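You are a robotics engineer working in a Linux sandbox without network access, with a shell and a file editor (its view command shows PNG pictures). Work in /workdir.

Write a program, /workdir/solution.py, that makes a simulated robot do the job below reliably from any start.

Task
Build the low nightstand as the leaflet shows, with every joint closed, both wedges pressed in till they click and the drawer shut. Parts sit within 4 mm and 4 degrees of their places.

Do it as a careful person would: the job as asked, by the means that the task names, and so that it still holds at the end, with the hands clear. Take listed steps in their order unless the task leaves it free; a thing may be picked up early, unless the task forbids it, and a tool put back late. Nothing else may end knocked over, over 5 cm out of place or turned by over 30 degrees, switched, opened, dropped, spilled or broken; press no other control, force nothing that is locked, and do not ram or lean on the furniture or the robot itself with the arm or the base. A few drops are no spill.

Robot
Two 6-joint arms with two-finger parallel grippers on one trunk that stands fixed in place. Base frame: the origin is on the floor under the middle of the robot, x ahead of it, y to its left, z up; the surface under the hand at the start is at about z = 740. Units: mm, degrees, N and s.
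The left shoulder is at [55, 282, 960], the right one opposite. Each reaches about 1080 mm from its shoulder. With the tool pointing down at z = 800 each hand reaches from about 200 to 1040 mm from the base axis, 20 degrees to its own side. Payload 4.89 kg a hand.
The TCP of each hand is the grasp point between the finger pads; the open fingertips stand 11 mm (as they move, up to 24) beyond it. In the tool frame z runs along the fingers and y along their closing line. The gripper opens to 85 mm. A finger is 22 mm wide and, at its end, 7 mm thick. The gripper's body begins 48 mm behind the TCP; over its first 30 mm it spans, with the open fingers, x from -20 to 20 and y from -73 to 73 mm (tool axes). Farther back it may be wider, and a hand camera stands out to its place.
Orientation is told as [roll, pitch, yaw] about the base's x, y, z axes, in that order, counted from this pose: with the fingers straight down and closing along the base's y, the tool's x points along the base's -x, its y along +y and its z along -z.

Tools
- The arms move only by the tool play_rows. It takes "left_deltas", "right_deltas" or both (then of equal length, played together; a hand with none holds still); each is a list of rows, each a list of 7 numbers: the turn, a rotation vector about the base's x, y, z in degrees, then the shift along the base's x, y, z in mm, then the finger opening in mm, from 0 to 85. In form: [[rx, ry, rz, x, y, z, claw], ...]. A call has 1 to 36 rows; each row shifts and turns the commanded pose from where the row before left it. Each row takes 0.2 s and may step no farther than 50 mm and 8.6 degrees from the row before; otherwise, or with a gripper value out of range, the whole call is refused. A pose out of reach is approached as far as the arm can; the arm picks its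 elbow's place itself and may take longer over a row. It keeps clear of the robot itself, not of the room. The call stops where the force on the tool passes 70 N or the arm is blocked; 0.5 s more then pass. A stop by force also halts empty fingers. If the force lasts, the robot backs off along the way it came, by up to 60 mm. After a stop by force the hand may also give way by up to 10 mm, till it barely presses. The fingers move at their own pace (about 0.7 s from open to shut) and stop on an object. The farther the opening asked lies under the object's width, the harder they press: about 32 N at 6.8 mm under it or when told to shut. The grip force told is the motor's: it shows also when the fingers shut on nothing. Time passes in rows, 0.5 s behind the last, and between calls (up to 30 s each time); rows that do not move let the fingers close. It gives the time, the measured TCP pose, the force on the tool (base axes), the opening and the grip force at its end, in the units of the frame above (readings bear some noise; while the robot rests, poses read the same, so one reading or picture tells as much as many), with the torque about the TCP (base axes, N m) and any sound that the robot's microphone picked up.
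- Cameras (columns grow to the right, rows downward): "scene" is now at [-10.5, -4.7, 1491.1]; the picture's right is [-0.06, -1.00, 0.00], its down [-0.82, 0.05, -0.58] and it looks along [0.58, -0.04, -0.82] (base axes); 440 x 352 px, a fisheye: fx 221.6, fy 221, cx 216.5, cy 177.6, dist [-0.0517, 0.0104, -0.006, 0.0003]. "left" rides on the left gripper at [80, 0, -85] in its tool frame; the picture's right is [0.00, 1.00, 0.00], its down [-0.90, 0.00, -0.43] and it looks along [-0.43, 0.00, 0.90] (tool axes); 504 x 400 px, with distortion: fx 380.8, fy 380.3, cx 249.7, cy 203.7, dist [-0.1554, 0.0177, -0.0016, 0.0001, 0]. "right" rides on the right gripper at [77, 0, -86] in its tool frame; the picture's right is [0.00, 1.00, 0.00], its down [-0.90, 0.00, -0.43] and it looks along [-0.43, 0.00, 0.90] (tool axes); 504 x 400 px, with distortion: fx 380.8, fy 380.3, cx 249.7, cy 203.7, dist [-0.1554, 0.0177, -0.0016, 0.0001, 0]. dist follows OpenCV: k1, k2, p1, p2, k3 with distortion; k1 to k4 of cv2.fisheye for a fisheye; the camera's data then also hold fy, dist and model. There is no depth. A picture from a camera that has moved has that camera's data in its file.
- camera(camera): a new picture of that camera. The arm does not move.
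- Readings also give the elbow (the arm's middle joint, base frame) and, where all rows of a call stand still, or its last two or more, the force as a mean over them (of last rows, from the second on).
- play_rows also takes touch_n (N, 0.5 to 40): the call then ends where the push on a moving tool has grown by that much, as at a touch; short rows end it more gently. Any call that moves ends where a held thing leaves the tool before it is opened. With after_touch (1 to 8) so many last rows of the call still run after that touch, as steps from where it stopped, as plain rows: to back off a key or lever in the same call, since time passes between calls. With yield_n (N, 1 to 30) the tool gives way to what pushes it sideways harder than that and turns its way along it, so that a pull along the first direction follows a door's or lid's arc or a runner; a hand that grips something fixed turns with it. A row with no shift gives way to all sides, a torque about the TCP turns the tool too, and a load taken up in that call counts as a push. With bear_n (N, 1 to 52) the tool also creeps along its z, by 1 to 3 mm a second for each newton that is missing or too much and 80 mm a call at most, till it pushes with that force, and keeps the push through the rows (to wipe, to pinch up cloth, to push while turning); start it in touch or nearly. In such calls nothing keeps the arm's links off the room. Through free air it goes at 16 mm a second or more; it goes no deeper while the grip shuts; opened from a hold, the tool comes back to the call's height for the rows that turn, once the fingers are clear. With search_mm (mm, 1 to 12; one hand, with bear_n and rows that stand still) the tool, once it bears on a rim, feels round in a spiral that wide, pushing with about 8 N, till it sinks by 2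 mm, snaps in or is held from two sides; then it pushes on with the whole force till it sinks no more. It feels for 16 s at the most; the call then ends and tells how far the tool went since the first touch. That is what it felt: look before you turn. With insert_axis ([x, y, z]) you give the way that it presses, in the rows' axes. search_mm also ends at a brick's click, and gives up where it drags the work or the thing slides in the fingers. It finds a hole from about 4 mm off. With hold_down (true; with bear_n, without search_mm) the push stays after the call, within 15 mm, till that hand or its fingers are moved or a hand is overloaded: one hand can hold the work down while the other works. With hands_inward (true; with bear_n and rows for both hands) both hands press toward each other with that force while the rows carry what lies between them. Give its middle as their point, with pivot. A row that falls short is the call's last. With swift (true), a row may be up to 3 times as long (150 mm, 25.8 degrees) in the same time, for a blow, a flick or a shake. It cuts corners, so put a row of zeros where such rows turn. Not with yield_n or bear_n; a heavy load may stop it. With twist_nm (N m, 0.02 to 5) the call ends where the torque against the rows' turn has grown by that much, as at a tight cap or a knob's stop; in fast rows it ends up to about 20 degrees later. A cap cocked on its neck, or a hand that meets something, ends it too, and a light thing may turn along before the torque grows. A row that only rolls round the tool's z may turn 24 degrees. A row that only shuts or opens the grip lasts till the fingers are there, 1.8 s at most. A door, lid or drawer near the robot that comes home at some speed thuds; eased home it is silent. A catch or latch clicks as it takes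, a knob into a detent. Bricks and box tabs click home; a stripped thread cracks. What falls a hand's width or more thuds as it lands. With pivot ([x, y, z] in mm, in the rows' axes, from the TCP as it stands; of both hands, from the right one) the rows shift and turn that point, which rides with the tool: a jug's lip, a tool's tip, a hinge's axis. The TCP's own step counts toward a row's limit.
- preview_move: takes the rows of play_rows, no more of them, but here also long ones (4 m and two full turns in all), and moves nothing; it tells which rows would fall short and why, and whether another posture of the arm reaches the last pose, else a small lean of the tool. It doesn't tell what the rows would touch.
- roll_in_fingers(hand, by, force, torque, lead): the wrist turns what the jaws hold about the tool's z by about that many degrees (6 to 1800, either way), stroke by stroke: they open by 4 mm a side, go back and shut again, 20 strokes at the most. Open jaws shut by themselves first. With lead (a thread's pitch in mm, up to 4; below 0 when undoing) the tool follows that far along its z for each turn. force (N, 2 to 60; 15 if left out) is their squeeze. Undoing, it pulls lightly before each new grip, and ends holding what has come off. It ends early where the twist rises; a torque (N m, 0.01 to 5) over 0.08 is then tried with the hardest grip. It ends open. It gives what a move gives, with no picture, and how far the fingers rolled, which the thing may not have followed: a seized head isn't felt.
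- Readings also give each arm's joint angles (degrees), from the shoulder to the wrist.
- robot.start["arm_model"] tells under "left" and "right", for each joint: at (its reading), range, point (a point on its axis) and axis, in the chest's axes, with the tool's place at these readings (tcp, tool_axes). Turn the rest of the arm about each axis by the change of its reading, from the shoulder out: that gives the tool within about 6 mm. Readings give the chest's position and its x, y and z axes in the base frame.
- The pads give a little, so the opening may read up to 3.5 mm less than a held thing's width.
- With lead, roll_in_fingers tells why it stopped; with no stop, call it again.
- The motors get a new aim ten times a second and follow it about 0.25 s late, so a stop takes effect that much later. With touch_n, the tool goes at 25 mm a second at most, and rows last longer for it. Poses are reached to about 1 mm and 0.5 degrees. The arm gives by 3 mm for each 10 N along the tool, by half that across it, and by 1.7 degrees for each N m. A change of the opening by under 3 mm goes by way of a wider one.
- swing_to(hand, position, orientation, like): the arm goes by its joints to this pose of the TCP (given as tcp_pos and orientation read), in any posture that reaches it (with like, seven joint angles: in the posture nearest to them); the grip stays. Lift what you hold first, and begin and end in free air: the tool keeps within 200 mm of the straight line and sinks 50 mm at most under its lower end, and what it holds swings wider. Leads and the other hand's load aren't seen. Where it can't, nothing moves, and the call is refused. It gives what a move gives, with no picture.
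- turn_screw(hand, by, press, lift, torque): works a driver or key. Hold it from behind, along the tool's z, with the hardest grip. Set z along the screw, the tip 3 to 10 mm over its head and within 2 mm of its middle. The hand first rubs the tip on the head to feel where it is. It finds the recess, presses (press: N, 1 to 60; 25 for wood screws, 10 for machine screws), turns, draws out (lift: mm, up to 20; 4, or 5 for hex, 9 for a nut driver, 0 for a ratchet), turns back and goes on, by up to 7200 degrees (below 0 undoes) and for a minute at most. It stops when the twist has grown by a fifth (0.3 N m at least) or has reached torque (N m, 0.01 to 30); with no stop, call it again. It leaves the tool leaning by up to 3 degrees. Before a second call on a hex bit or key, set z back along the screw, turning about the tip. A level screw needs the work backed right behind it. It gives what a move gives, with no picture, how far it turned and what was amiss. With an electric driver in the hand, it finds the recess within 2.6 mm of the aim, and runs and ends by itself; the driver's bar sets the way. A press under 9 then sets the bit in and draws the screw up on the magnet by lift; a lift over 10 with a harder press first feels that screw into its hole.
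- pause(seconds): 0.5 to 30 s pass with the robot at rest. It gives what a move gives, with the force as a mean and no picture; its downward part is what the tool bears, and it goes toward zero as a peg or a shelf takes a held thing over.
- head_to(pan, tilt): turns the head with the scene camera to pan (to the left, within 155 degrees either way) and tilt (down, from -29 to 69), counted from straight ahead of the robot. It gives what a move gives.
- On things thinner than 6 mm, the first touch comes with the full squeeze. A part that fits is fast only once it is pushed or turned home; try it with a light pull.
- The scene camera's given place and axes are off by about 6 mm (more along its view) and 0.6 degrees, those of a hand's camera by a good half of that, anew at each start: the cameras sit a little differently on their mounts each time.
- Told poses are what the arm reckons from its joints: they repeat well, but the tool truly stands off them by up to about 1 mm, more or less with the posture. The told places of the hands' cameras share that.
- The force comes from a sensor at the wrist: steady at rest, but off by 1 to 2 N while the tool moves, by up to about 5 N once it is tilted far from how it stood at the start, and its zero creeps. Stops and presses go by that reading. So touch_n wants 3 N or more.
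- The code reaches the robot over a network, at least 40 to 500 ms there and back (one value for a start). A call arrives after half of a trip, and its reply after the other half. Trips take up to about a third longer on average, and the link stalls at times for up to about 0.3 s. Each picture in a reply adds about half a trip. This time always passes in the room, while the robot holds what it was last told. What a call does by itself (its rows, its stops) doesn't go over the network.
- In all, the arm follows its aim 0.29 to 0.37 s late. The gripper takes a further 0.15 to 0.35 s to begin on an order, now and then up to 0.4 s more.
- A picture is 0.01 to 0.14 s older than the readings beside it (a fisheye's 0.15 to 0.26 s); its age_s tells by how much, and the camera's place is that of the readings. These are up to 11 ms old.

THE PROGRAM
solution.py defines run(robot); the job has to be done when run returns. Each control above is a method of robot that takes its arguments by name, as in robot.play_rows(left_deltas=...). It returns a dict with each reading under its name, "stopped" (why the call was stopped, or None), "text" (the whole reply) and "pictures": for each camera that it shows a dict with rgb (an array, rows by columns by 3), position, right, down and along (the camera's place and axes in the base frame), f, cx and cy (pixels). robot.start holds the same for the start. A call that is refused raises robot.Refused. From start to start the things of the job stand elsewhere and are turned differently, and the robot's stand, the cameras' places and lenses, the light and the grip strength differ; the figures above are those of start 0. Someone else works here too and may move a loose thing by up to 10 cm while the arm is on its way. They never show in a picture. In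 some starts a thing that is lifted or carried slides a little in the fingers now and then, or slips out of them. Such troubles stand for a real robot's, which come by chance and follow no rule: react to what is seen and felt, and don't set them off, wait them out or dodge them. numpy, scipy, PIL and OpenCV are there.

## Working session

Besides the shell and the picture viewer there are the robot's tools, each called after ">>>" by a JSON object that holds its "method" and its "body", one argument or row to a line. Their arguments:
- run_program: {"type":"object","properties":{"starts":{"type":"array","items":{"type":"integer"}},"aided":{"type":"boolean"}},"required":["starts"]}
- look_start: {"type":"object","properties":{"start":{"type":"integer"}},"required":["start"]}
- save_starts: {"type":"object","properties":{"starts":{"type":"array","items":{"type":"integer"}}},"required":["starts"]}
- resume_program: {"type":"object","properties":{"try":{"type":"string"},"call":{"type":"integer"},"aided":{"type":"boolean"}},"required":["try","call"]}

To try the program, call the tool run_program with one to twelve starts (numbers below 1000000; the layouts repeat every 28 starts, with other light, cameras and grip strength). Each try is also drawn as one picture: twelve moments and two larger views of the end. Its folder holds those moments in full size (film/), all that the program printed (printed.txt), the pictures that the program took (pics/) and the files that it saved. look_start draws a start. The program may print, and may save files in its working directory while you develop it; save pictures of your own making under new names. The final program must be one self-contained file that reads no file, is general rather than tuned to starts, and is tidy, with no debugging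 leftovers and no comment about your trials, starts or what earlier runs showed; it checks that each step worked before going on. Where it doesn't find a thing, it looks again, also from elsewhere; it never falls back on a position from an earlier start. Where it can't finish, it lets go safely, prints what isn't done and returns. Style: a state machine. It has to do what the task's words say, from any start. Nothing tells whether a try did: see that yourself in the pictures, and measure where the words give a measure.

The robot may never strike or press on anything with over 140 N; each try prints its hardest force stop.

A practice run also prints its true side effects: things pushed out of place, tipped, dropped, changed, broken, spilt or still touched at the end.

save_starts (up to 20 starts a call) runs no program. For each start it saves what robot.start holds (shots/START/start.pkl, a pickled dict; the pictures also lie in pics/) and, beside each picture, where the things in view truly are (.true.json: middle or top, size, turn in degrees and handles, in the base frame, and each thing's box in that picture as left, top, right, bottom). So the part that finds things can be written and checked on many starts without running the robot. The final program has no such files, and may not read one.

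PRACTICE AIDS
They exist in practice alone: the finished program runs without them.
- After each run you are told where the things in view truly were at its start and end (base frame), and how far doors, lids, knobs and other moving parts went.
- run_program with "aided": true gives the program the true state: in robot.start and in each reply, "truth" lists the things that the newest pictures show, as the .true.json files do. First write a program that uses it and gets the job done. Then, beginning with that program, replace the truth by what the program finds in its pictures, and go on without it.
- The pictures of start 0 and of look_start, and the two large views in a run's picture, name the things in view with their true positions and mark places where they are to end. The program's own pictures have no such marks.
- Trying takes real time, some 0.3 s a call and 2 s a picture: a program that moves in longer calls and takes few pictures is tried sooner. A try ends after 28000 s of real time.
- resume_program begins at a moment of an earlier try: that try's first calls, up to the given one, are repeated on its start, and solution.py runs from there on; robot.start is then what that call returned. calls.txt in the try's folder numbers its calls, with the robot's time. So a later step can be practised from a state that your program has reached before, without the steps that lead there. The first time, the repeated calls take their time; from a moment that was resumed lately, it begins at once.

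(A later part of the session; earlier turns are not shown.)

```bash
cd /workdir; cat src/d_motion.py
```

```text
# ---------------------------------------------------------------------------
# Moving the hands
# ---------------------------------------------------------------------------
JOINT_SWEEP = np.array([16.0, 15, 10, 6, 5, 3])   # mm that the hand or its load moves for a degree
SAFE_GAP = 22.0


class Trouble(Exception):
    """A step did not work out."""


class NoWay(Trouble):
    """A pose cannot be got to; nothing has moved."""


class Slipped(Trouble):
    """What a hand held has left it."""

    def __init__(self, hand):
        super().__init__(f"the {hand.load.name} slipped out of the {hand.side} hand")
        self.thing, hand.load = hand.load, None
        self.thing.pass_to(None)


class Space:
    """The room that one arm has among given solids, with a given opening and perhaps a part in its hand."""

    def __init__(self, arm, obstacles, opening, load=None):
        self.arm, self.obstacles, self.load = arm, obstacles, load
        self.hand = hand_shape(round(opening))

    def clearance(self, joints, cap=SAFE_GAP):
        tools = self.arm.tools(joints)
        long, short = self.arm.links(joints)
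        front = [Solids.of(self.hand, tools), Solids.of(CAMERA_SHAPE, tools)]
        gaps = []
        if self.load:
            front.append(Solids.of(self.load.shape, tools @ self.load.local))
            gaps.append(front[-1].clearance(short, cap))
        gaps.append(Solids.joined(front).clearance(long, cap))
        gaps.append(Solids.joined([long, short, *front]).clearance(self.obstacles, cap))
        return np.min(gaps, 0)

    def tool_clearance(self, tools, cap=SAFE_GAP):
        """The clearance at tool poses; far below 0 where they are out of reach."""
        joints, slack = self.arm.joints(np.asarray(tools))
        out = np.full(len(joints), -99.0)
        if (slack > 0).any():
            out[slack > 0] = self.clearance(joints[slack > 0], cap)
        return out

    def burdens(self, joints):
        """How far the load's middle is outside the part of the table that would catch it (mm),
        and what share of the pads' hold its weight takes up."""
        if not self.load:
            return np.zeros((len(joints), 2))
        poses = self.arm.tools(joints) @ self.load.local
        middles = (poses @ np.append(self.load.shape.centroid, 1))[:, :2]
        return np.column_stack([np.maximum(TABLE.low[:2] + 80 - middles, middles - TABLE.high[:2] + 80).max(1).clip(0),
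                                np.abs(poses[:, 2, :3] @ self.twist).clip(0.45)])

    def twist(self):
        return grasps_of(self.load.shape).with_held(self.load).twists[-1]

    def _waypoints(self, start, goal, spread, random):
        """Joint angles a straight step away from the ends, and near and above the direct ways between them."""
        shares = random.uniform(-0.15, 1.15, (350, 1)).clip(0, 1)
        scatter = random.normal(0, 0.6, (350, 6)) * spread * random.uniform(0.1, 1, (350, 1))
        rises = random.uniform(0, 2 * spread, 350)
        nodes = start + shares * (goal - start) + scatter / JOINT_SWEEP
        nodes[:, 1] -= rises / 14
        ends = self.arm.tools(np.array([start, goal]))
        rounds = random.choice([-360, 360], 200) * (abs(goal[5] - start[5]) > 180)
        tools = [moved(blend(*ends, share), by[:3] + rise * Z) for (share,), by, rise in zip(shares[:200], scatter, rises)]
        tools = [frame(turn(Z * share * around) @ tool[:3, :3], tool[:3, 3]) for tool, (share,), around in zip(tools, shares, rounds)]
        nodes = random.permutation(np.vstack([nodes, self.arm.joints(np.array(tools))[0]]))
        retreats = [moved(end, length * unit(way + random.normal(0, spread / 600, 3))) for end in ends
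                    for way in (Z, -X, -end[:3, 2], Z - end[:3, 2] - X, Y, -Y) for length in (45, 60 + spread)]
        nodes = np.vstack([self.arm.joints(np.array(retreats))[0], nodes])
        return nodes[((nodes > JOINT_LOW) & (nodes < JOINT_HIGH)).all(1) & (nodes[:, 2] > 15)]

    def route(self, start, goal):
        """Corners of a free way through joint space, or None: the shortest way through a random roadmap.
        As that grows, ways of few long stretches and of many short ones are favoured by turns."""
        ends = np.array([start, goal])
        end_gaps, burdens = self.clearance(ends), self.burdens(ends).max(0) + (25, 0.15)

        def free(joints):
            away = norm((joints[:, None] - ends) * JOINT_SWEEP, axis=2)
            needed = (end_gaps - 1.5 + 0.06 * np.maximum(away - 30, 0)).min(1).clip(None, SAFE_GAP - 2)
            return (self.clearance(joints) >= needed) & (self.burdens(joints) <= burdens).all(1)

        def passable(a, b):
            count = int(norm((b - a) * JOINT_SWEEP) / 16) + 2
            steps = np.linspace(a, b, count)
            return free(steps[2::5]).all() and free(steps).all() if count > 8 else free(steps).all()

        if passable(start, goal):
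            return ends
        random, nodes, verdicts = np.random.default_rng(0), ends, {(0, 1): False}
        for spread, toll, power in ((70, 30, 1.3), (140, 2000, 1), (220, 30, 1.9), (300, 2000, 1), (140, 30, 2.5), (220, 30, 3)):
            fresh = self._waypoints(start, goal, spread, random)
            nodes = np.vstack([nodes, fresh[free(fresh)][:70]])
            lengths = np.triu(norm((nodes[:, None] - nodes) * JOINT_SWEEP, axis=2) + toll, 1) ** power
            for edge, verdict in verdicts.items():
                lengths[edge] *= verdict
            for _ in range(120):
                before = dijkstra(lengths, False, 0, return_predecessors=True)[1]
                if before[1] < 0:
                    break
                way = [1]
                while way[-1]:
                    way.append(before[way[-1]])
                for edge in [tuple(sorted(pair)) for pair in zip(way, way[1:])]:
                    if edge not in verdicts:
                        verdicts[edge] = passable(*nodes[list(edge)])
                        lengths[edge] *= verdicts[edge]
                if all(verdicts[tuple(sorted(pair))] for pair in zip(way, way[1:])):
                    corners = [start]
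                    while len(way) > 1:
                        way = way[:next(i for i, at in enumerate(way) if i == len(way) - 2 or passable(corners[-1], nodes[at])) + 1]
                        corners.append(nodes[way[-1]])
                    return np.array(corners)
        return None


class Hand:
    """One arm with its gripper and camera."""

    def __init__(self, bench, side):
        self.bench, self.side, self.arm, self.load = bench, side, Arm(side), None
        self.bias, self.mount_error, self.sightings = np.zeros(3), np.zeros(6), []
        self.read(bench.robot.start)
        self.opening = min(self.width, 85.0)
        self.lens = View(bench.robot.start["pictures"][side])
        self._agree_with(self.lens)
        self.home = tool_at((500, 380, 1130) if side == "left" else (480, -600, 1130))

    def read(self, reply):
        position, angles, joints, width, force = [np.array(reply[f"{self.side}_{name}"], float) for name in (
            "tcp_pos", "orientation", "joint angles", "width", "wrist_force")]
        self.pose = frame(Rotation.from_euler("xyz", angles, degrees=True).as_matrix() @ TOOL_DOWN,
                          position + self.bias)
        self.joints, self.width, self.force = np.delete(joints, 2), float(width), force

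    def _agree_with(self, view):
        """Finds the camera's told place on the hand, and the offset between the told places and the readings."""
        rotation = self.pose[:3, :3]
        self.sightings.append((np.hstack([np.eye(3), rotation]), view.told[:3, 3] - self.pose[:3, 3] + self.bias,
                               rotation.T @ view.told[:3, :3]))
        slopes, offsets, turns = zip(*self.sightings)
        found = np.linalg.lstsq(np.vstack([*slopes, 0.3 * np.eye(3, 6)]), np.concatenate([*offsets, np.zeros(3)]), None)[0]
        self.bias, self.mount = found[:3], frame(Rotation.from_matrix(turns).mean().as_matrix(), found[3:])
        self.pose = view.told @ inv(self.mount)

    @property
    def other(self):
        return self.bench.left if self.side == "right" else self.bench.right

    def solids(self, joints=None, opening=None):
        """The whole arm as an obstacle, as it stands or at the given joint angles."""
        joints = (self.joints if joints is None else joints)[None]
        tools = self.arm.tools(joints)
        shapes = hand_shape(round(self.width if opening is None else opening)), CAMERA_SHAPE
        body = Solids.joined(self.arm.links(joints) + [Solids.of(shape, tools) for shape in shapes])
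        return Solids(body.centres[0], body.axes[0], body.halves[0], body.radii[0])

    def screens(self, tool=None):
        """The hand, and the arm as it stands, as (shape, pose) things that hide others."""
        screens = [(hand_shape(round(self.width), 2.0), self.pose if tool is None else tool)]
        if tool is None:
            links = Solids.joined(self.arm.links(self.joints[None]))
            screens += [(CAMERA_SHAPE, self.pose)] + [
                (Shape([np.outer(half + radius, (-1, 1))]), frame(axes, centre))
                for centre, axes, half, radius in zip(*[column[0, 2:] for column in links.over(1)])]
        return screens

    def space(self, opening=None, without=()):
        obstacles = Solids.joined([self.bench.solids([self.load, *without]), self.other.solids()])
        return Space(self.arm, obstacles, self.width if opening is None else opening, self.load)

    def play(self, poses, opening=None, **options):
        """Plays a row for each pose; tells why it was stopped, if it was."""
        if opening is not None:
            self.opening = float(np.clip(opening, 0, 85))
        rows = [[*map(float, turn_vector(b[:3, :3] @ a[:3, :3].T)), *map(float, b[:3, 3] - a[:3, 3]), self.opening]
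                for a, b in zip([self.pose, *poses], poses)]
        for first in range(0, len(rows), 36):
            stopped = self.bench.call("play_rows", **{self.side + "_deltas": rows[first:first + 36]}, **options)["stopped"]
            if self.load and self.width < max(self.load.held_width - 3.5, self.load.held_width / 2):
                raise Slipped(self)
            if stopped:
                return stopped
        return None

    def follow(self, corners, step=12.0, opening=None, **options):
        """Straight moves from corner to corner, of so many mm a row."""
        poses = []
        for a, b in zip([self.pose, *corners], corners):
            distance, angle = gap(a, b)
            count = max(1, int(np.ceil(max(distance / step, angle / min(8, step / 3)))))
            poses += [blend(a, b, (i + 1) / count) for i in range(count)]
        return self.play(poses, opening, **options)

    def line(self, target, step=12.0, opening=None, **options):
        return self.follow([target], step, opening, **options)

    def glide(self, target, step=12.0, opening=None, **options):
        """A straight move that is to meet nothing."""
        stopped = self.line(target, step, opening, **options)
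        if stopped:
            raise Trouble(f"the {self.side} hand was stopped: {stopped}")

    def grip(self, opening):
        self.play([self.pose], opening)

    def travel(self, target, opening=None):
        """Goes to a pose by a free way, slowly where things are near."""
        goal, slack = self.arm.joints(target[None])
        if slack[0] < -1.5:
            raise NoWay(f"a pose is out of the {self.side} hand's reach")
        space = self.space(max(self.width, opening or 0))
        corners = space.route(self.arm.joints(self.pose[None])[0][0], goal[0]) if space.clearance(goal)[0] > -2 else None
        if corners is None:
            raise NoWay(f"the {self.side} hand has no free way")
        poses = []
        for a, b in zip(corners, corners[1:]):
            joints = np.linspace(a, b, int(norm((b - a) * JOINT_SWEEP) / 4) + 2)
            tools = self.arm.tools(joints)
            shifts = norm(np.diff(tools[:, :3, 3], axis=0), axis=1)
            turns = norm(turn_vector(tools[1:, :3, :3] @ tools[:-1, :3, :3].swapaxes(1, 2)), axis=1)
            pace = np.interp(space.clearance(joints[1:], 50), [5, 50], [0.3, 1]) * (0.75 if self.load else 1)
            rows = np.append(0, np.cumsum(np.maximum(shifts / 46, turns / 8) / pace))
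            count = int(np.ceil(rows[-1])) + 1
            marks = np.linspace(0, rows[-1], count + 1)[1:]
            if count > 2:
                marks = np.interp(np.arange(1, count + 1), [0, 1, count - 1, count], [0, 0.5, rows[-1] - 0.5, rows[-1]])
            poses += list(self.arm.tools(a + np.interp(marks, rows, np.linspace(0, 1, len(rows)))[:, None] * (b - a)))
        stopped = self.play(poses[:-1] + [target], opening)
        if stopped or gap(self.pose, target)[0] > 8:
            raise Trouble(f"the {self.side} hand did not get where it should: {stopped}")

    def approach(self, target, opening=None):
        """Travels to where a piece of work begins, with the other hand out of the way."""
        self.other.park()
        self.bench.attempt = self, target
        self.travel(target, opening)

    def misgivings(self, tools):
        """Costs for tool poses that are like those from which a piece of work has failed."""
        return sum(3.0 * (norm(tools[:, :3, 3] - failed[:3, 3], axis=1) < 85)
                   * ((tools[:, :3, :3] * failed[:3, :3]).sum((1, 2)) > 2.96)
                   for hand, failed in self.bench.failed if hand is self)

    def park(self):
        if not self.load and gap(self.pose, self.home)[0] > 20:
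            self.travel(self.home)

    def retreat(self):
        """Draws back from whatever the hand may be touching."""
        if not self.load and 2 < self.width and self.opening == 0:
            self.grip(self.width + 12)
        ways = [unit(way) for way in (-self.pose[:3, 2], Z, Z - self.pose[:3, 2], -X)]
        gaps = [self.space().tool_clearance([moved(self.pose, length * way) for length in (0, 10, 25, 45)]) for way in ways]
        best = int(np.argmax([row.sum() for row in gaps]))
        if gaps[best][0] < 15 and gaps[best][-1] > gaps[best][0]:
            self.line(moved(self.pose, 45 * ways[best]), 8, touch_n=25)

    def tool_for(self, pose):
        """The tool pose that brings the load to this pose."""
        return pose @ inv(self.load.local)

    def view_from(self, tool):
        """What the camera would have in view with the tool at this pose."""
        view = self.lens.from_pose(tool @ self.mount @ small_move(self.mount_error))
        view.screens = self.screens(tool) + self.other.screens()
        view.spread = ONLOOKER_SPREAD if self.other.load else VIEW_SPREAD
        return view

    def look(self):
        view = View(self.bench.call("camera", camera=self.side)["pictures"][self.side], self)
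        self._agree_with(view)
        view.screens = self.screens(self.pose) + self.other.screens()
        return view
```

```bash
cd /workdir; cat src/j_joints.py
```

```text
# ---------------------------------------------------------------------------
# The joints, in the base's frame
# ---------------------------------------------------------------------------
class Joint:
    """The place of one part in the nightstand, and the way of putting it there."""
    shape = None
    turns = [np.eye(4)]   # the turns that leave the part the same
    inward = -Z           # the direction in which it goes home
    way = ()              # shifts from the seat: where the hand lets go, places it passes, where it starts
    entry = ()            # the shift at which the part is about to meet its mates
    tips = ()             # the points of the part that have to find their way in
    play = (1, 1, 4)      # and by how much they may miss it
    lead = 10             # how far from the entry it has surely found its way
    probes = [(1.4 * x, 1.4 * y, 0) for x, y in ((1, 0), (-1, 0), (0, 1), (0, -1), (1, 1), (-1, -1), (1, -1), (-1, 1))]
    pushes = (8, 16)      # the forces with which the hand tries to bring it in
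    drop = 2.5            # how far it may be short of its depth when it is let go
    leeway = (3, 3, 8, 2, 2, 2)   # how far from its seat it may then be
    button = ()           # the point at which it is pressed home
    press_force = 20      # and how hard

    def __init__(self, bench, name, seat, mates=()):
        self.bench, self.name, self.seat, self.mates = bench, name, seat, mates
        self.part, self.presses, self.closed = None, 0, False

    def preference(self, grasps):
        """Costs of grasps that do not suit the joint."""
        return 0.0

    def guides(self):
        """The things that the part goes into, with their leeway."""
        return {mate.part: SEATED for mate in self.mates} or {self.bench.base: SETTLED}

    def aim(self, by=(0, 0, 0)):
        """The seat so shifted, where the mates as last seen put it."""
        nominal = shift(*by) @ self.seat
        tips = place(nominal, self.tips)
        errors = [mate.part.local @ inv(mate.seat) for mate in self.mates if mate.part] or [np.eye(4)]
        if len(errors) == 1:
            middle, found, yaw = tips.mean(0), place(errors[0], tips.mean(0)), heading(errors[0])
        else:
            nearest = [tips[norm(tips[:, :2] - mate.seat[:2, 3], axis=1).argmin()] for mate in self.mates]
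            ends = np.array([place(error, tip) for error, tip in zip(errors, nearest)])
            middle, found = np.mean(nearest, 0), ends.mean(0)
            yaw = np.degrees(np.cross(unit(nearest[1] - nearest[0]), unit(ends[1] - ends[0]))[2])
        return self.bench.base.pose @ shift(*found) @ spin(Z, yaw) @ shift(*-middle) @ nominal

    def passages(self):
        """The ways by which the part can get to its seat, each as poses from the last to the first."""
        return [[self.aim(by) for by in self.way]]

    def costs(self, transfer, among):
        """For each of the part's turns, the costs of making the joint with each hold."""
        among = among + self.preference(transfer.grasps)
        return np.array([np.min([transfer.along(np.array(poses) @ same, among) for poses in self.passages()], 0)
                         + among + transfer.rolling(self.aim() @ same) for same in self.turns])

    def error(self, part, by=(0, 0, 0)):
        """How far the part's tips are from the seat so shifted, in the base's axes."""
        return (place(part.pose, self.tips) - place(self.aim(by), self.tips)) @ self.bench.base.pose[:3, :3]

    def short(self, part, by=(0, 0, 0)):
        """How far the part has yet to go to the seat so shifted."""
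        return -(self.error(part, by) @ self.inward).min()

    def in_line(self, part, by):
        """Whether the part is within so many mm of its way in."""
        errors = self.error(part)
        return (norm(np.cross(errors, self.inward), axis=1).max() < by and gap(part.pose, self.aim())[1] < 1.5 * by
                and self.short(part) < norm(self.entry) + by - 4)

    def question(self, part, spread, scales):
        return Question({part: spread, **self.guides()}, self.bench.things, place(part.pose, self.tips),
                        self.bench.base.pose[:3, :3].T / np.array(scales)[:, None])

    def measure(self, hand):
        """Finds how the held part stands to its mates, with the other hand's camera too if need be."""
        part, views = hand.load, check_hold(hand)
        question = self.question(part, HELD, self.play)
        for view in views:
            question.add(view)
        views += look_into(question, [hand.other], 0.7, 2)
        confirm(views, part, HELD, enough=WELL_SHOWN)
        confirm_all(views, question.spreads)
        tools = [hand.tool_for(self.aim(by)) for by in np.linspace(self.entry, self.way[0] - self.drop * self.inward, 8)]
        if Space(hand.arm, self.bench.solids([part]), part.clamped).tool_clearance(tools).min() < 0:
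            raise NoWay(f"the {part.name} has shifted too far in the {hand.side} hand")
        beside = Space(hand.arm, hand.other.solids(), 85, part)
        if beside.tool_clearance(tools + [tools[-1] @ shift(z=-BACK_OFF)]).min() < SAFE_GAP:
            hand.other.park()

    def align(self, hand, by):
        """Brings the held part to the seat so shifted, to within the arm's finest steps; tells whether the way was free."""
        aim = self.aim(by)
        if hand.line(hand.tool_for(aim), 5, touch_n=8):
            return False
        for _ in range(4):
            pose = hand.load.pose
            askew = np.abs(turn_vector(aim[:3, :3] @ pose[:3, :3].T)).max() > 0.36
            off = (place(aim, self.tips) - place(pose, self.tips)).mean(0)
            if not askew and np.abs(off).max() < 0.62:
                break
            hand.glide(hand.tool_for(aim if askew else moved(pose, off * (np.abs(off) > 0.5))), 5)
        return True

    def make(self, hand):
        """Puts the held part in and lets go of it."""
        part = hand.load
        hand.approach(hand.tool_for(self.aim(self.way[-1])))
        outset = hand.pose
        for _ in range(3):
            self.measure(hand)
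            if self.enter(hand, part) and self.insert(hand, part):
                self.receive(part)
                let_go(hand, self.bench.base)
                return
            hand.glide(moved(hand.pose, min(self.short(part, self.entry), 0) * self.bench.base.pose[:3, :3] @ self.inward), 6)
            hand.glide(outset, 6)
        raise Trouble(f"the {self.name} does not go in")

    def enter(self, hand, part):
        """Tries gently whether the part enters where it should, or else a little beside that."""
        if not self.align(hand, self.entry):
            return False
        start, axes = hand.pose, self.bench.base.pose[:3, :3]
        for probe in ((0, 0, 0), *self.probes):
            if any(probe):
                hand.play([moved(hand.pose, -3 * axes @ self.inward), moved(start, axes @ (probe + self.inward))])
            self.advance(hand, self.lead + self.short(part, self.entry), 1.3, 4)
            if self.short(part, self.entry) < 2.5 - self.lead:
                return True
        return False

    def receive(self, part):
        self.part, self.presses = part, 0

    def advance(self, hand, length, step, force):
        """Moves the hand inward till it has gone so far or pushes so hard."""
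        return hand.line(moved(hand.pose, length * self.bench.base.pose[:3, :3] @ self.inward), step, touch_n=force)

    def insert(self, hand, part):
        """Moves the part in till it bears, and tells whether it is then as deep as it should be."""
        for push in self.pushes:
            if self.short(part, self.way[0]) > 1.5:
                self.advance(hand, self.short(part, self.way[0]) + 1 + push / 3, 4, push)
        return self.short(part, self.way[0]) < self.drop

    def inspect(self):
        """Finds how the part that was put in sits."""
        part, hand = self.part, min(self.bench.hands, key=lambda hand: gap(hand.pose, self.part.pose)[0])
        left_at = self.error(part).mean(0) @ self.inward
        part.pose = self.aim(self.inward * left_at * (self.inward[2] == 0))
        question, views = self.question(part, self.leeway, (2, 2, 2) - np.abs(self.inward)), [hand.look()]
        question.add(views[0])
        views += look_into(question, self.bench.hands, 0.7, 2)
        confirm(views, part, self.leeway, [self.aim(-depth * self.inward) for depth in np.arange(0, norm(self.entry), 14)])
        confirm_all(views, question.spreads)

    def is_home(self):
        return self.short(self.part) < 2

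    def press(self):
        """Presses the part home with the fingertips."""
        part, inward = self.part, self.bench.base.pose[:3, :3] @ self.inward
        self.presses += 1
        found = fingertips_on(self.bench, part, place(part.pose, self.button), inward, self.short(part) * inward)
        if not found:
            raise Trouble(f"no hand can press the {self.name} home")
        hand, tool = found
        hand.glide(come_before(hand, part, inv(part.pose) @ tool, 0, ASKEW), 10, touch_n=12)
        start = hand.pose
        self.push_home(hand, self.short(part) + 20)
        part.pose = moved(part.pose, inward * np.clip((hand.pose - start)[:3, 3] @ inward - 8, 0, self.short(part)))
        hand.glide(moved(hand.pose, -20 * inward), 10)
        hand.glide(hand.pose @ shift(z=-BACK_OFF), 15, touch_n=12)

    def push_home(self, hand, length):
        self.advance(hand, length + self.press_force / 3, 4, self.press_force)


class PostJoint(Joint):
    shape, way, entry, tips = POST, [(0, 0, 0), (0, 0, 48)], (0, 0, 38), [(0, 0, -34)]
    drop, button = 14, (0, 0, 298)

    def preference(self, grasps):
        heights, upward = grasps.poses[:, 2, 3], grasps.poses[:, 2, 2]
        return np.where((heights < 140) & (upward < 0.05), np.maximum(heights - 80, 0) / 60, np.inf)


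class BoardJoint(Joint):
    shape, tips = BOARD, [(0, -122, 0), (0, 122, 0)]
    turns = [np.eye(4), spin(Z, 180), shift(z=90) @ spin(X, 180), shift(z=90) @ spin(Y, 180)]
    play, pushes, drop, button = (1.2, 1.2, 4), (8, 12), 10, (0, 0, 90)
    leeway, leans, dip = (0.6, 0.1, 8, 1, 0.3, 0.2), (38, -38), 5.4
    threading = [(2.5, 45, 3), (2.5, 32, 3), (-2.5, 32, 3), (-2.5, 26, 0), (0, 24, 0), (0, 7, 0), (0, -4, 0)]

    def __init__(self, bench, name, seat, mates):
        super().__init__(bench, name, seat, mates)
        self.depth = mates[0].seat[2, 3] + POST.solids[0, 2, 1] - seat[2, 3]
        self.way, self.entry = [(0, 0, 4), (0, 0, self.depth / 2), (0, 0, self.depth + 38)], (0, 0, self.depth + 32)

    def leaning(self, lean, dip, aside=0, rise=0, tilt=0):
        """The board as it leans on one rim of the grooves and dips into them, or so far aside and above that and tilted."""
        side = np.sign(lean)
        return (self.aim((0, aside, self.depth - 1 + rise)) @ spin(X, tilt)
                @ shift(x=4.4 * side) @ spin(Y, lean) @ shift(-4 * side, 0, -dip))

    def threaded(self, lean):
        """The leaning board's poses on its way down between the posts' tenons, one end ahead of the other."""
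        return [self.leaning(lean, self.dip, *stage) for stage in self.threading]

    def passages(self):
        *inside, above = super().passages()[0]
        return [[*inside, *self.threaded(lean)[::-3], above] for lean in self.leans]

    def enter(self, hand, part):
        """Leans the board, so that its lower edge is a wedge that the grooves centre, and stands it up in them."""
        hand.other.park()
        space = Space(hand.arm, self.bench.solids([part]), part.clamped)

        def ease(lean):
            joints, slack = hand.arm.joints(hand.tool_for(np.array([part.pose, *self.threaded(lean)])))
            return min(slack.min() + 1, space.clearance(joints, 12).min(), 100 - np.ptp(joints, axis=0).max())

        lean = max(self.leans, key=ease)
        if ease(lean) < -1:
            raise NoWay(f"the {hand.side} hand cannot lean the {part.name}")
        _, *between, last = map(hand.tool_for, self.threaded(lean))
        turning = [hand.tool_for(self.leaning(share * lean, self.dip, *self.threading[0])) for share in np.linspace(0.1, 1, 10)]
        if hand.follow(turning, 15, touch_n=8) or hand.follow(between, 4, touch_n=8):
            return False
        hand.line(last, 1.3, touch_n=4)
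        high = (part.pose - self.leaning(lean, self.dip))[2, 3]
        if high > 6:
            return False
        rising = [self.leaning(share * lean, np.interp(share, (0, 0.3, 1), (12, 5, self.dip)), 0, high)
                  @ shift(x=np.sign(lean) * np.interp(share, (0, 0.25, 0.8, 1), (0, 2.5, 2.5, 0)))
                  for share in np.linspace(0.95, 0.001, 20)]
        return not hand.follow([hand.tool_for(pose) for pose in rising], 8, touch_n=14)


class ArmJoint(Joint):
    way, entry, tips = [(0, 0, 0), (0, 0, 34), (-12, 0, 40)], (0, 0, 32), [(0, 0, 0)]
    button = (-24, 0, 28)

    def __init__(self, bench, name, shape, post):
        super().__init__(bench, name, shift(*post.seat[:3, 3] + POST.solids[0, 2, 1] * Z), [post])
        self.shape = shape


class WedgeJoint(Joint):
    shape, turns = WEDGE, [np.eye(4), spin(Z, 180)]
    way, entry, tips = [(0, 0, 4), (0, 0, 30)], (0, 0, 18.5), [(0, 0, 0)]
    pushes, drop, button, press_force = (6,), 7, (0, 0, 34), 40

    def make(self, hand):
        self.clicks_before = self.bench.clicks
        super().make(hand)

    def guides(self):
        arm = self.mates[0]
        return {arm.part: SEATED, arm.mates[0].part: SEATED}

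    def is_home(self):
        """It has clicked, or it is at its depth and gives no further."""
        return self.bench.clicks > self.clicks_before or self.presses > 1 and self.short(self.part) < 1.2


class PanelJoint(Joint):
    shape, tips = PANEL, [(0, -122.5, 0), (0, 122.5, 0)]
    turns = [np.eye(4), spin(Z, 180), shift(z=14) @ spin(X, 180), shift(z=14) @ spin(Y, 180)]
    way, entry = [(0, 0, 0), (0, 0, 45)], (0, 0, 32)
    play, pushes, drop, button = (2.5, 1.5, 4), (5,), 6, (0, 0, 14)
    probes = [(0, 2, 0), (0, -2, 0), (3, 0, 0), (-3, 0, 0)]


class DrawerJoint(Joint):
    shape, tips, inward = DRAWER, [(195, -112.8, 0), (195, 112.8, 0)], X
    way, entry = [(-30, 0, 0), (-130, 0, 4), (-220, 0, 5)], (-203, 0, 5)
    play, pushes, drop, button = (5, 2, 3), (10,), 10, (-18, 0, 35)
    leeway, lead, probes = (8, 3, 3, 2, 2, 2), 20, [(0, 0, 3), (0, 2, 0), (0, -2, 0), (0, 0, -3)]

    def insert(self, hand, part):
        if not super().insert(hand, part):
            return False
        hand.line(moved(hand.pose, -9 * Z), 2, touch_n=4)
        return True

    def push_home(self, hand, length):
        self.advance(hand, max(length - 20, 1), 4, 12)
        self.advance(hand, 22, 1.3, 7)


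def leaflet(bench):
    """The joints in the order in which they are to be made."""
    posts = [PostJoint(bench, "right post", shift(110, -133, 38)),
             PostJoint(bench, "left post", shift(110, 133, 38) @ spin(Z, 180))]
    boards = [BoardJoint(bench, f"{name} back board", shift(110, 0, 38 + 90 * level), posts)
              for level, name in enumerate(("lowest", "middle", "top"))]
    arms = [ArmJoint(bench, "left side arm", LEFT_ARM, posts[1]), ArmJoint(bench, "right side arm", RIGHT_ARM, posts[0])]
    wedges = [WedgeJoint(bench, f"{side} wedge", shift(z=13.6) @ arm.seat, [arm]) for side, arm in zip(("left", "right"), arms)]
    return [*posts, *boards, *arms, *wedges, PanelJoint(bench, "top panel", shift(11.5, 0, 308), arms),
            DrawerJoint(bench, "drawer", shift(-106, 0, 235), arms)]
```

```bash
cd /workdir; grep -H -iE "heard|sound" runs/035_start{0,7,10}/log.txt | sed -e 's/F\[.*M\[/ /' | cut -c1-60,150-330 | head -30; cat dev/ed.py; sed -n 1,60p src/a_geometry.py
```

```text
runs/035_start0/log.txt:433 t=1281.5 {'touch_n': 40} Rx9 d=[ w=0.0 g=26.1 ['heard: snap']
runs/035_start0/log.txt:470 t=1384.4 {'touch_n': 40} Rx9 d=[.0 g=21.9 ['heard: snap', "stopped in row 9 (right hand): the force on the tool changed by as much as was asked; the commanded pose now lies on the row's line, as far along as the t
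runs/035_start7/log.txt:478 t=1333.6 {'touch_n': 40} Rx9 d=[] w=0.0 g=33.4 ['heard: snap']
runs/035_start7/log.txt:514 t=1428.3 {'touch_n': 40} Rx9 d=[=0.0 g=32.3 ['heard: snap', "stopped in row 9 (right hand): the force on the tool changed by as much as was asked; the commanded pose now lies on the row's line, as far along as the
runs/035_start10/log.txt:421 t=1385.9 {'touch_n': 40} Rx9 d==0.0 g=18.0 ['heard: snap']
runs/035_start10/log.txt:455 t=1488.3 {'touch_n': 40} Rx9 d=.0 g=12.1 ['heard: snap', "stopped in row 9 (right hand): the force on the tool changed by as much as was asked; the commanded pose now lies on the row's line, as far along as the t
def sub(path, old, new):
    path='/workdir/'+path
    s=open(path).read(); assert s.count(old)==1,(path,old,s.count(old)); open(path,'w').write(s.replace(old,new))
def between(path, a, b, new):
    path='/workdir/'+path
    s=open(path).read(); i=s.index(a); j=s.index(b,i) if b else len(s); open(path,'w').write(s[:i]+new+s[j:])
import collections
import contextlib
import copy
import enum
import functools
import itertools
import re

import cv2
import numpy as np
from scipy.optimize import least_squares
from scipy.sparse.csgraph import dijkstra
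from scipy.spatial import ConvexHull
from scipy.spatial.transform import Rotation

# ---------------------------------------------------------------------------
# Frames (4 x 4 matrices; mm and degrees)
# ---------------------------------------------------------------------------
X, Y, Z = np.eye(3)
TOOL_DOWN = np.diag([-1.0, 1.0, -1.0])
inv = np.linalg.inv
norm = np.linalg.norm


def frame(rotation=None, origin=(0, 0, 0)):
    out = np.eye(4)
    if rotation is not None:
        out[:3, :3] = rotation
    out[:3, 3] = origin
    return out


def shift(x=0.0, y=0.0, z=0.0):
    return frame(None, (x, y, z))


def turn(vector):
    return Rotation.from_rotvec(np.array(vector, float), degrees=True).as_matrix()


def spin(axis, degrees):
    return frame(turn(np.asarray(axis) * degrees))


def turn_vector(rotation):
    return Rotation.from_matrix(rotation).as_rotvec(degrees=True)


def small_move(six):
    """The frame, or frames, for a shift and a turn vector."""
    out = np.zeros(six.shape[:-1] + (4, 4))
    out[..., :3, :3], out[..., :3, 3], out[..., 3, 3] = turn(six[..., 3:]), six[..., :3], 1
    return out


def moved(pose, by):
    """The pose shifted along the axes that it is given in."""
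    return frame(pose[:3, :3], pose[:3, 3] + by)
```

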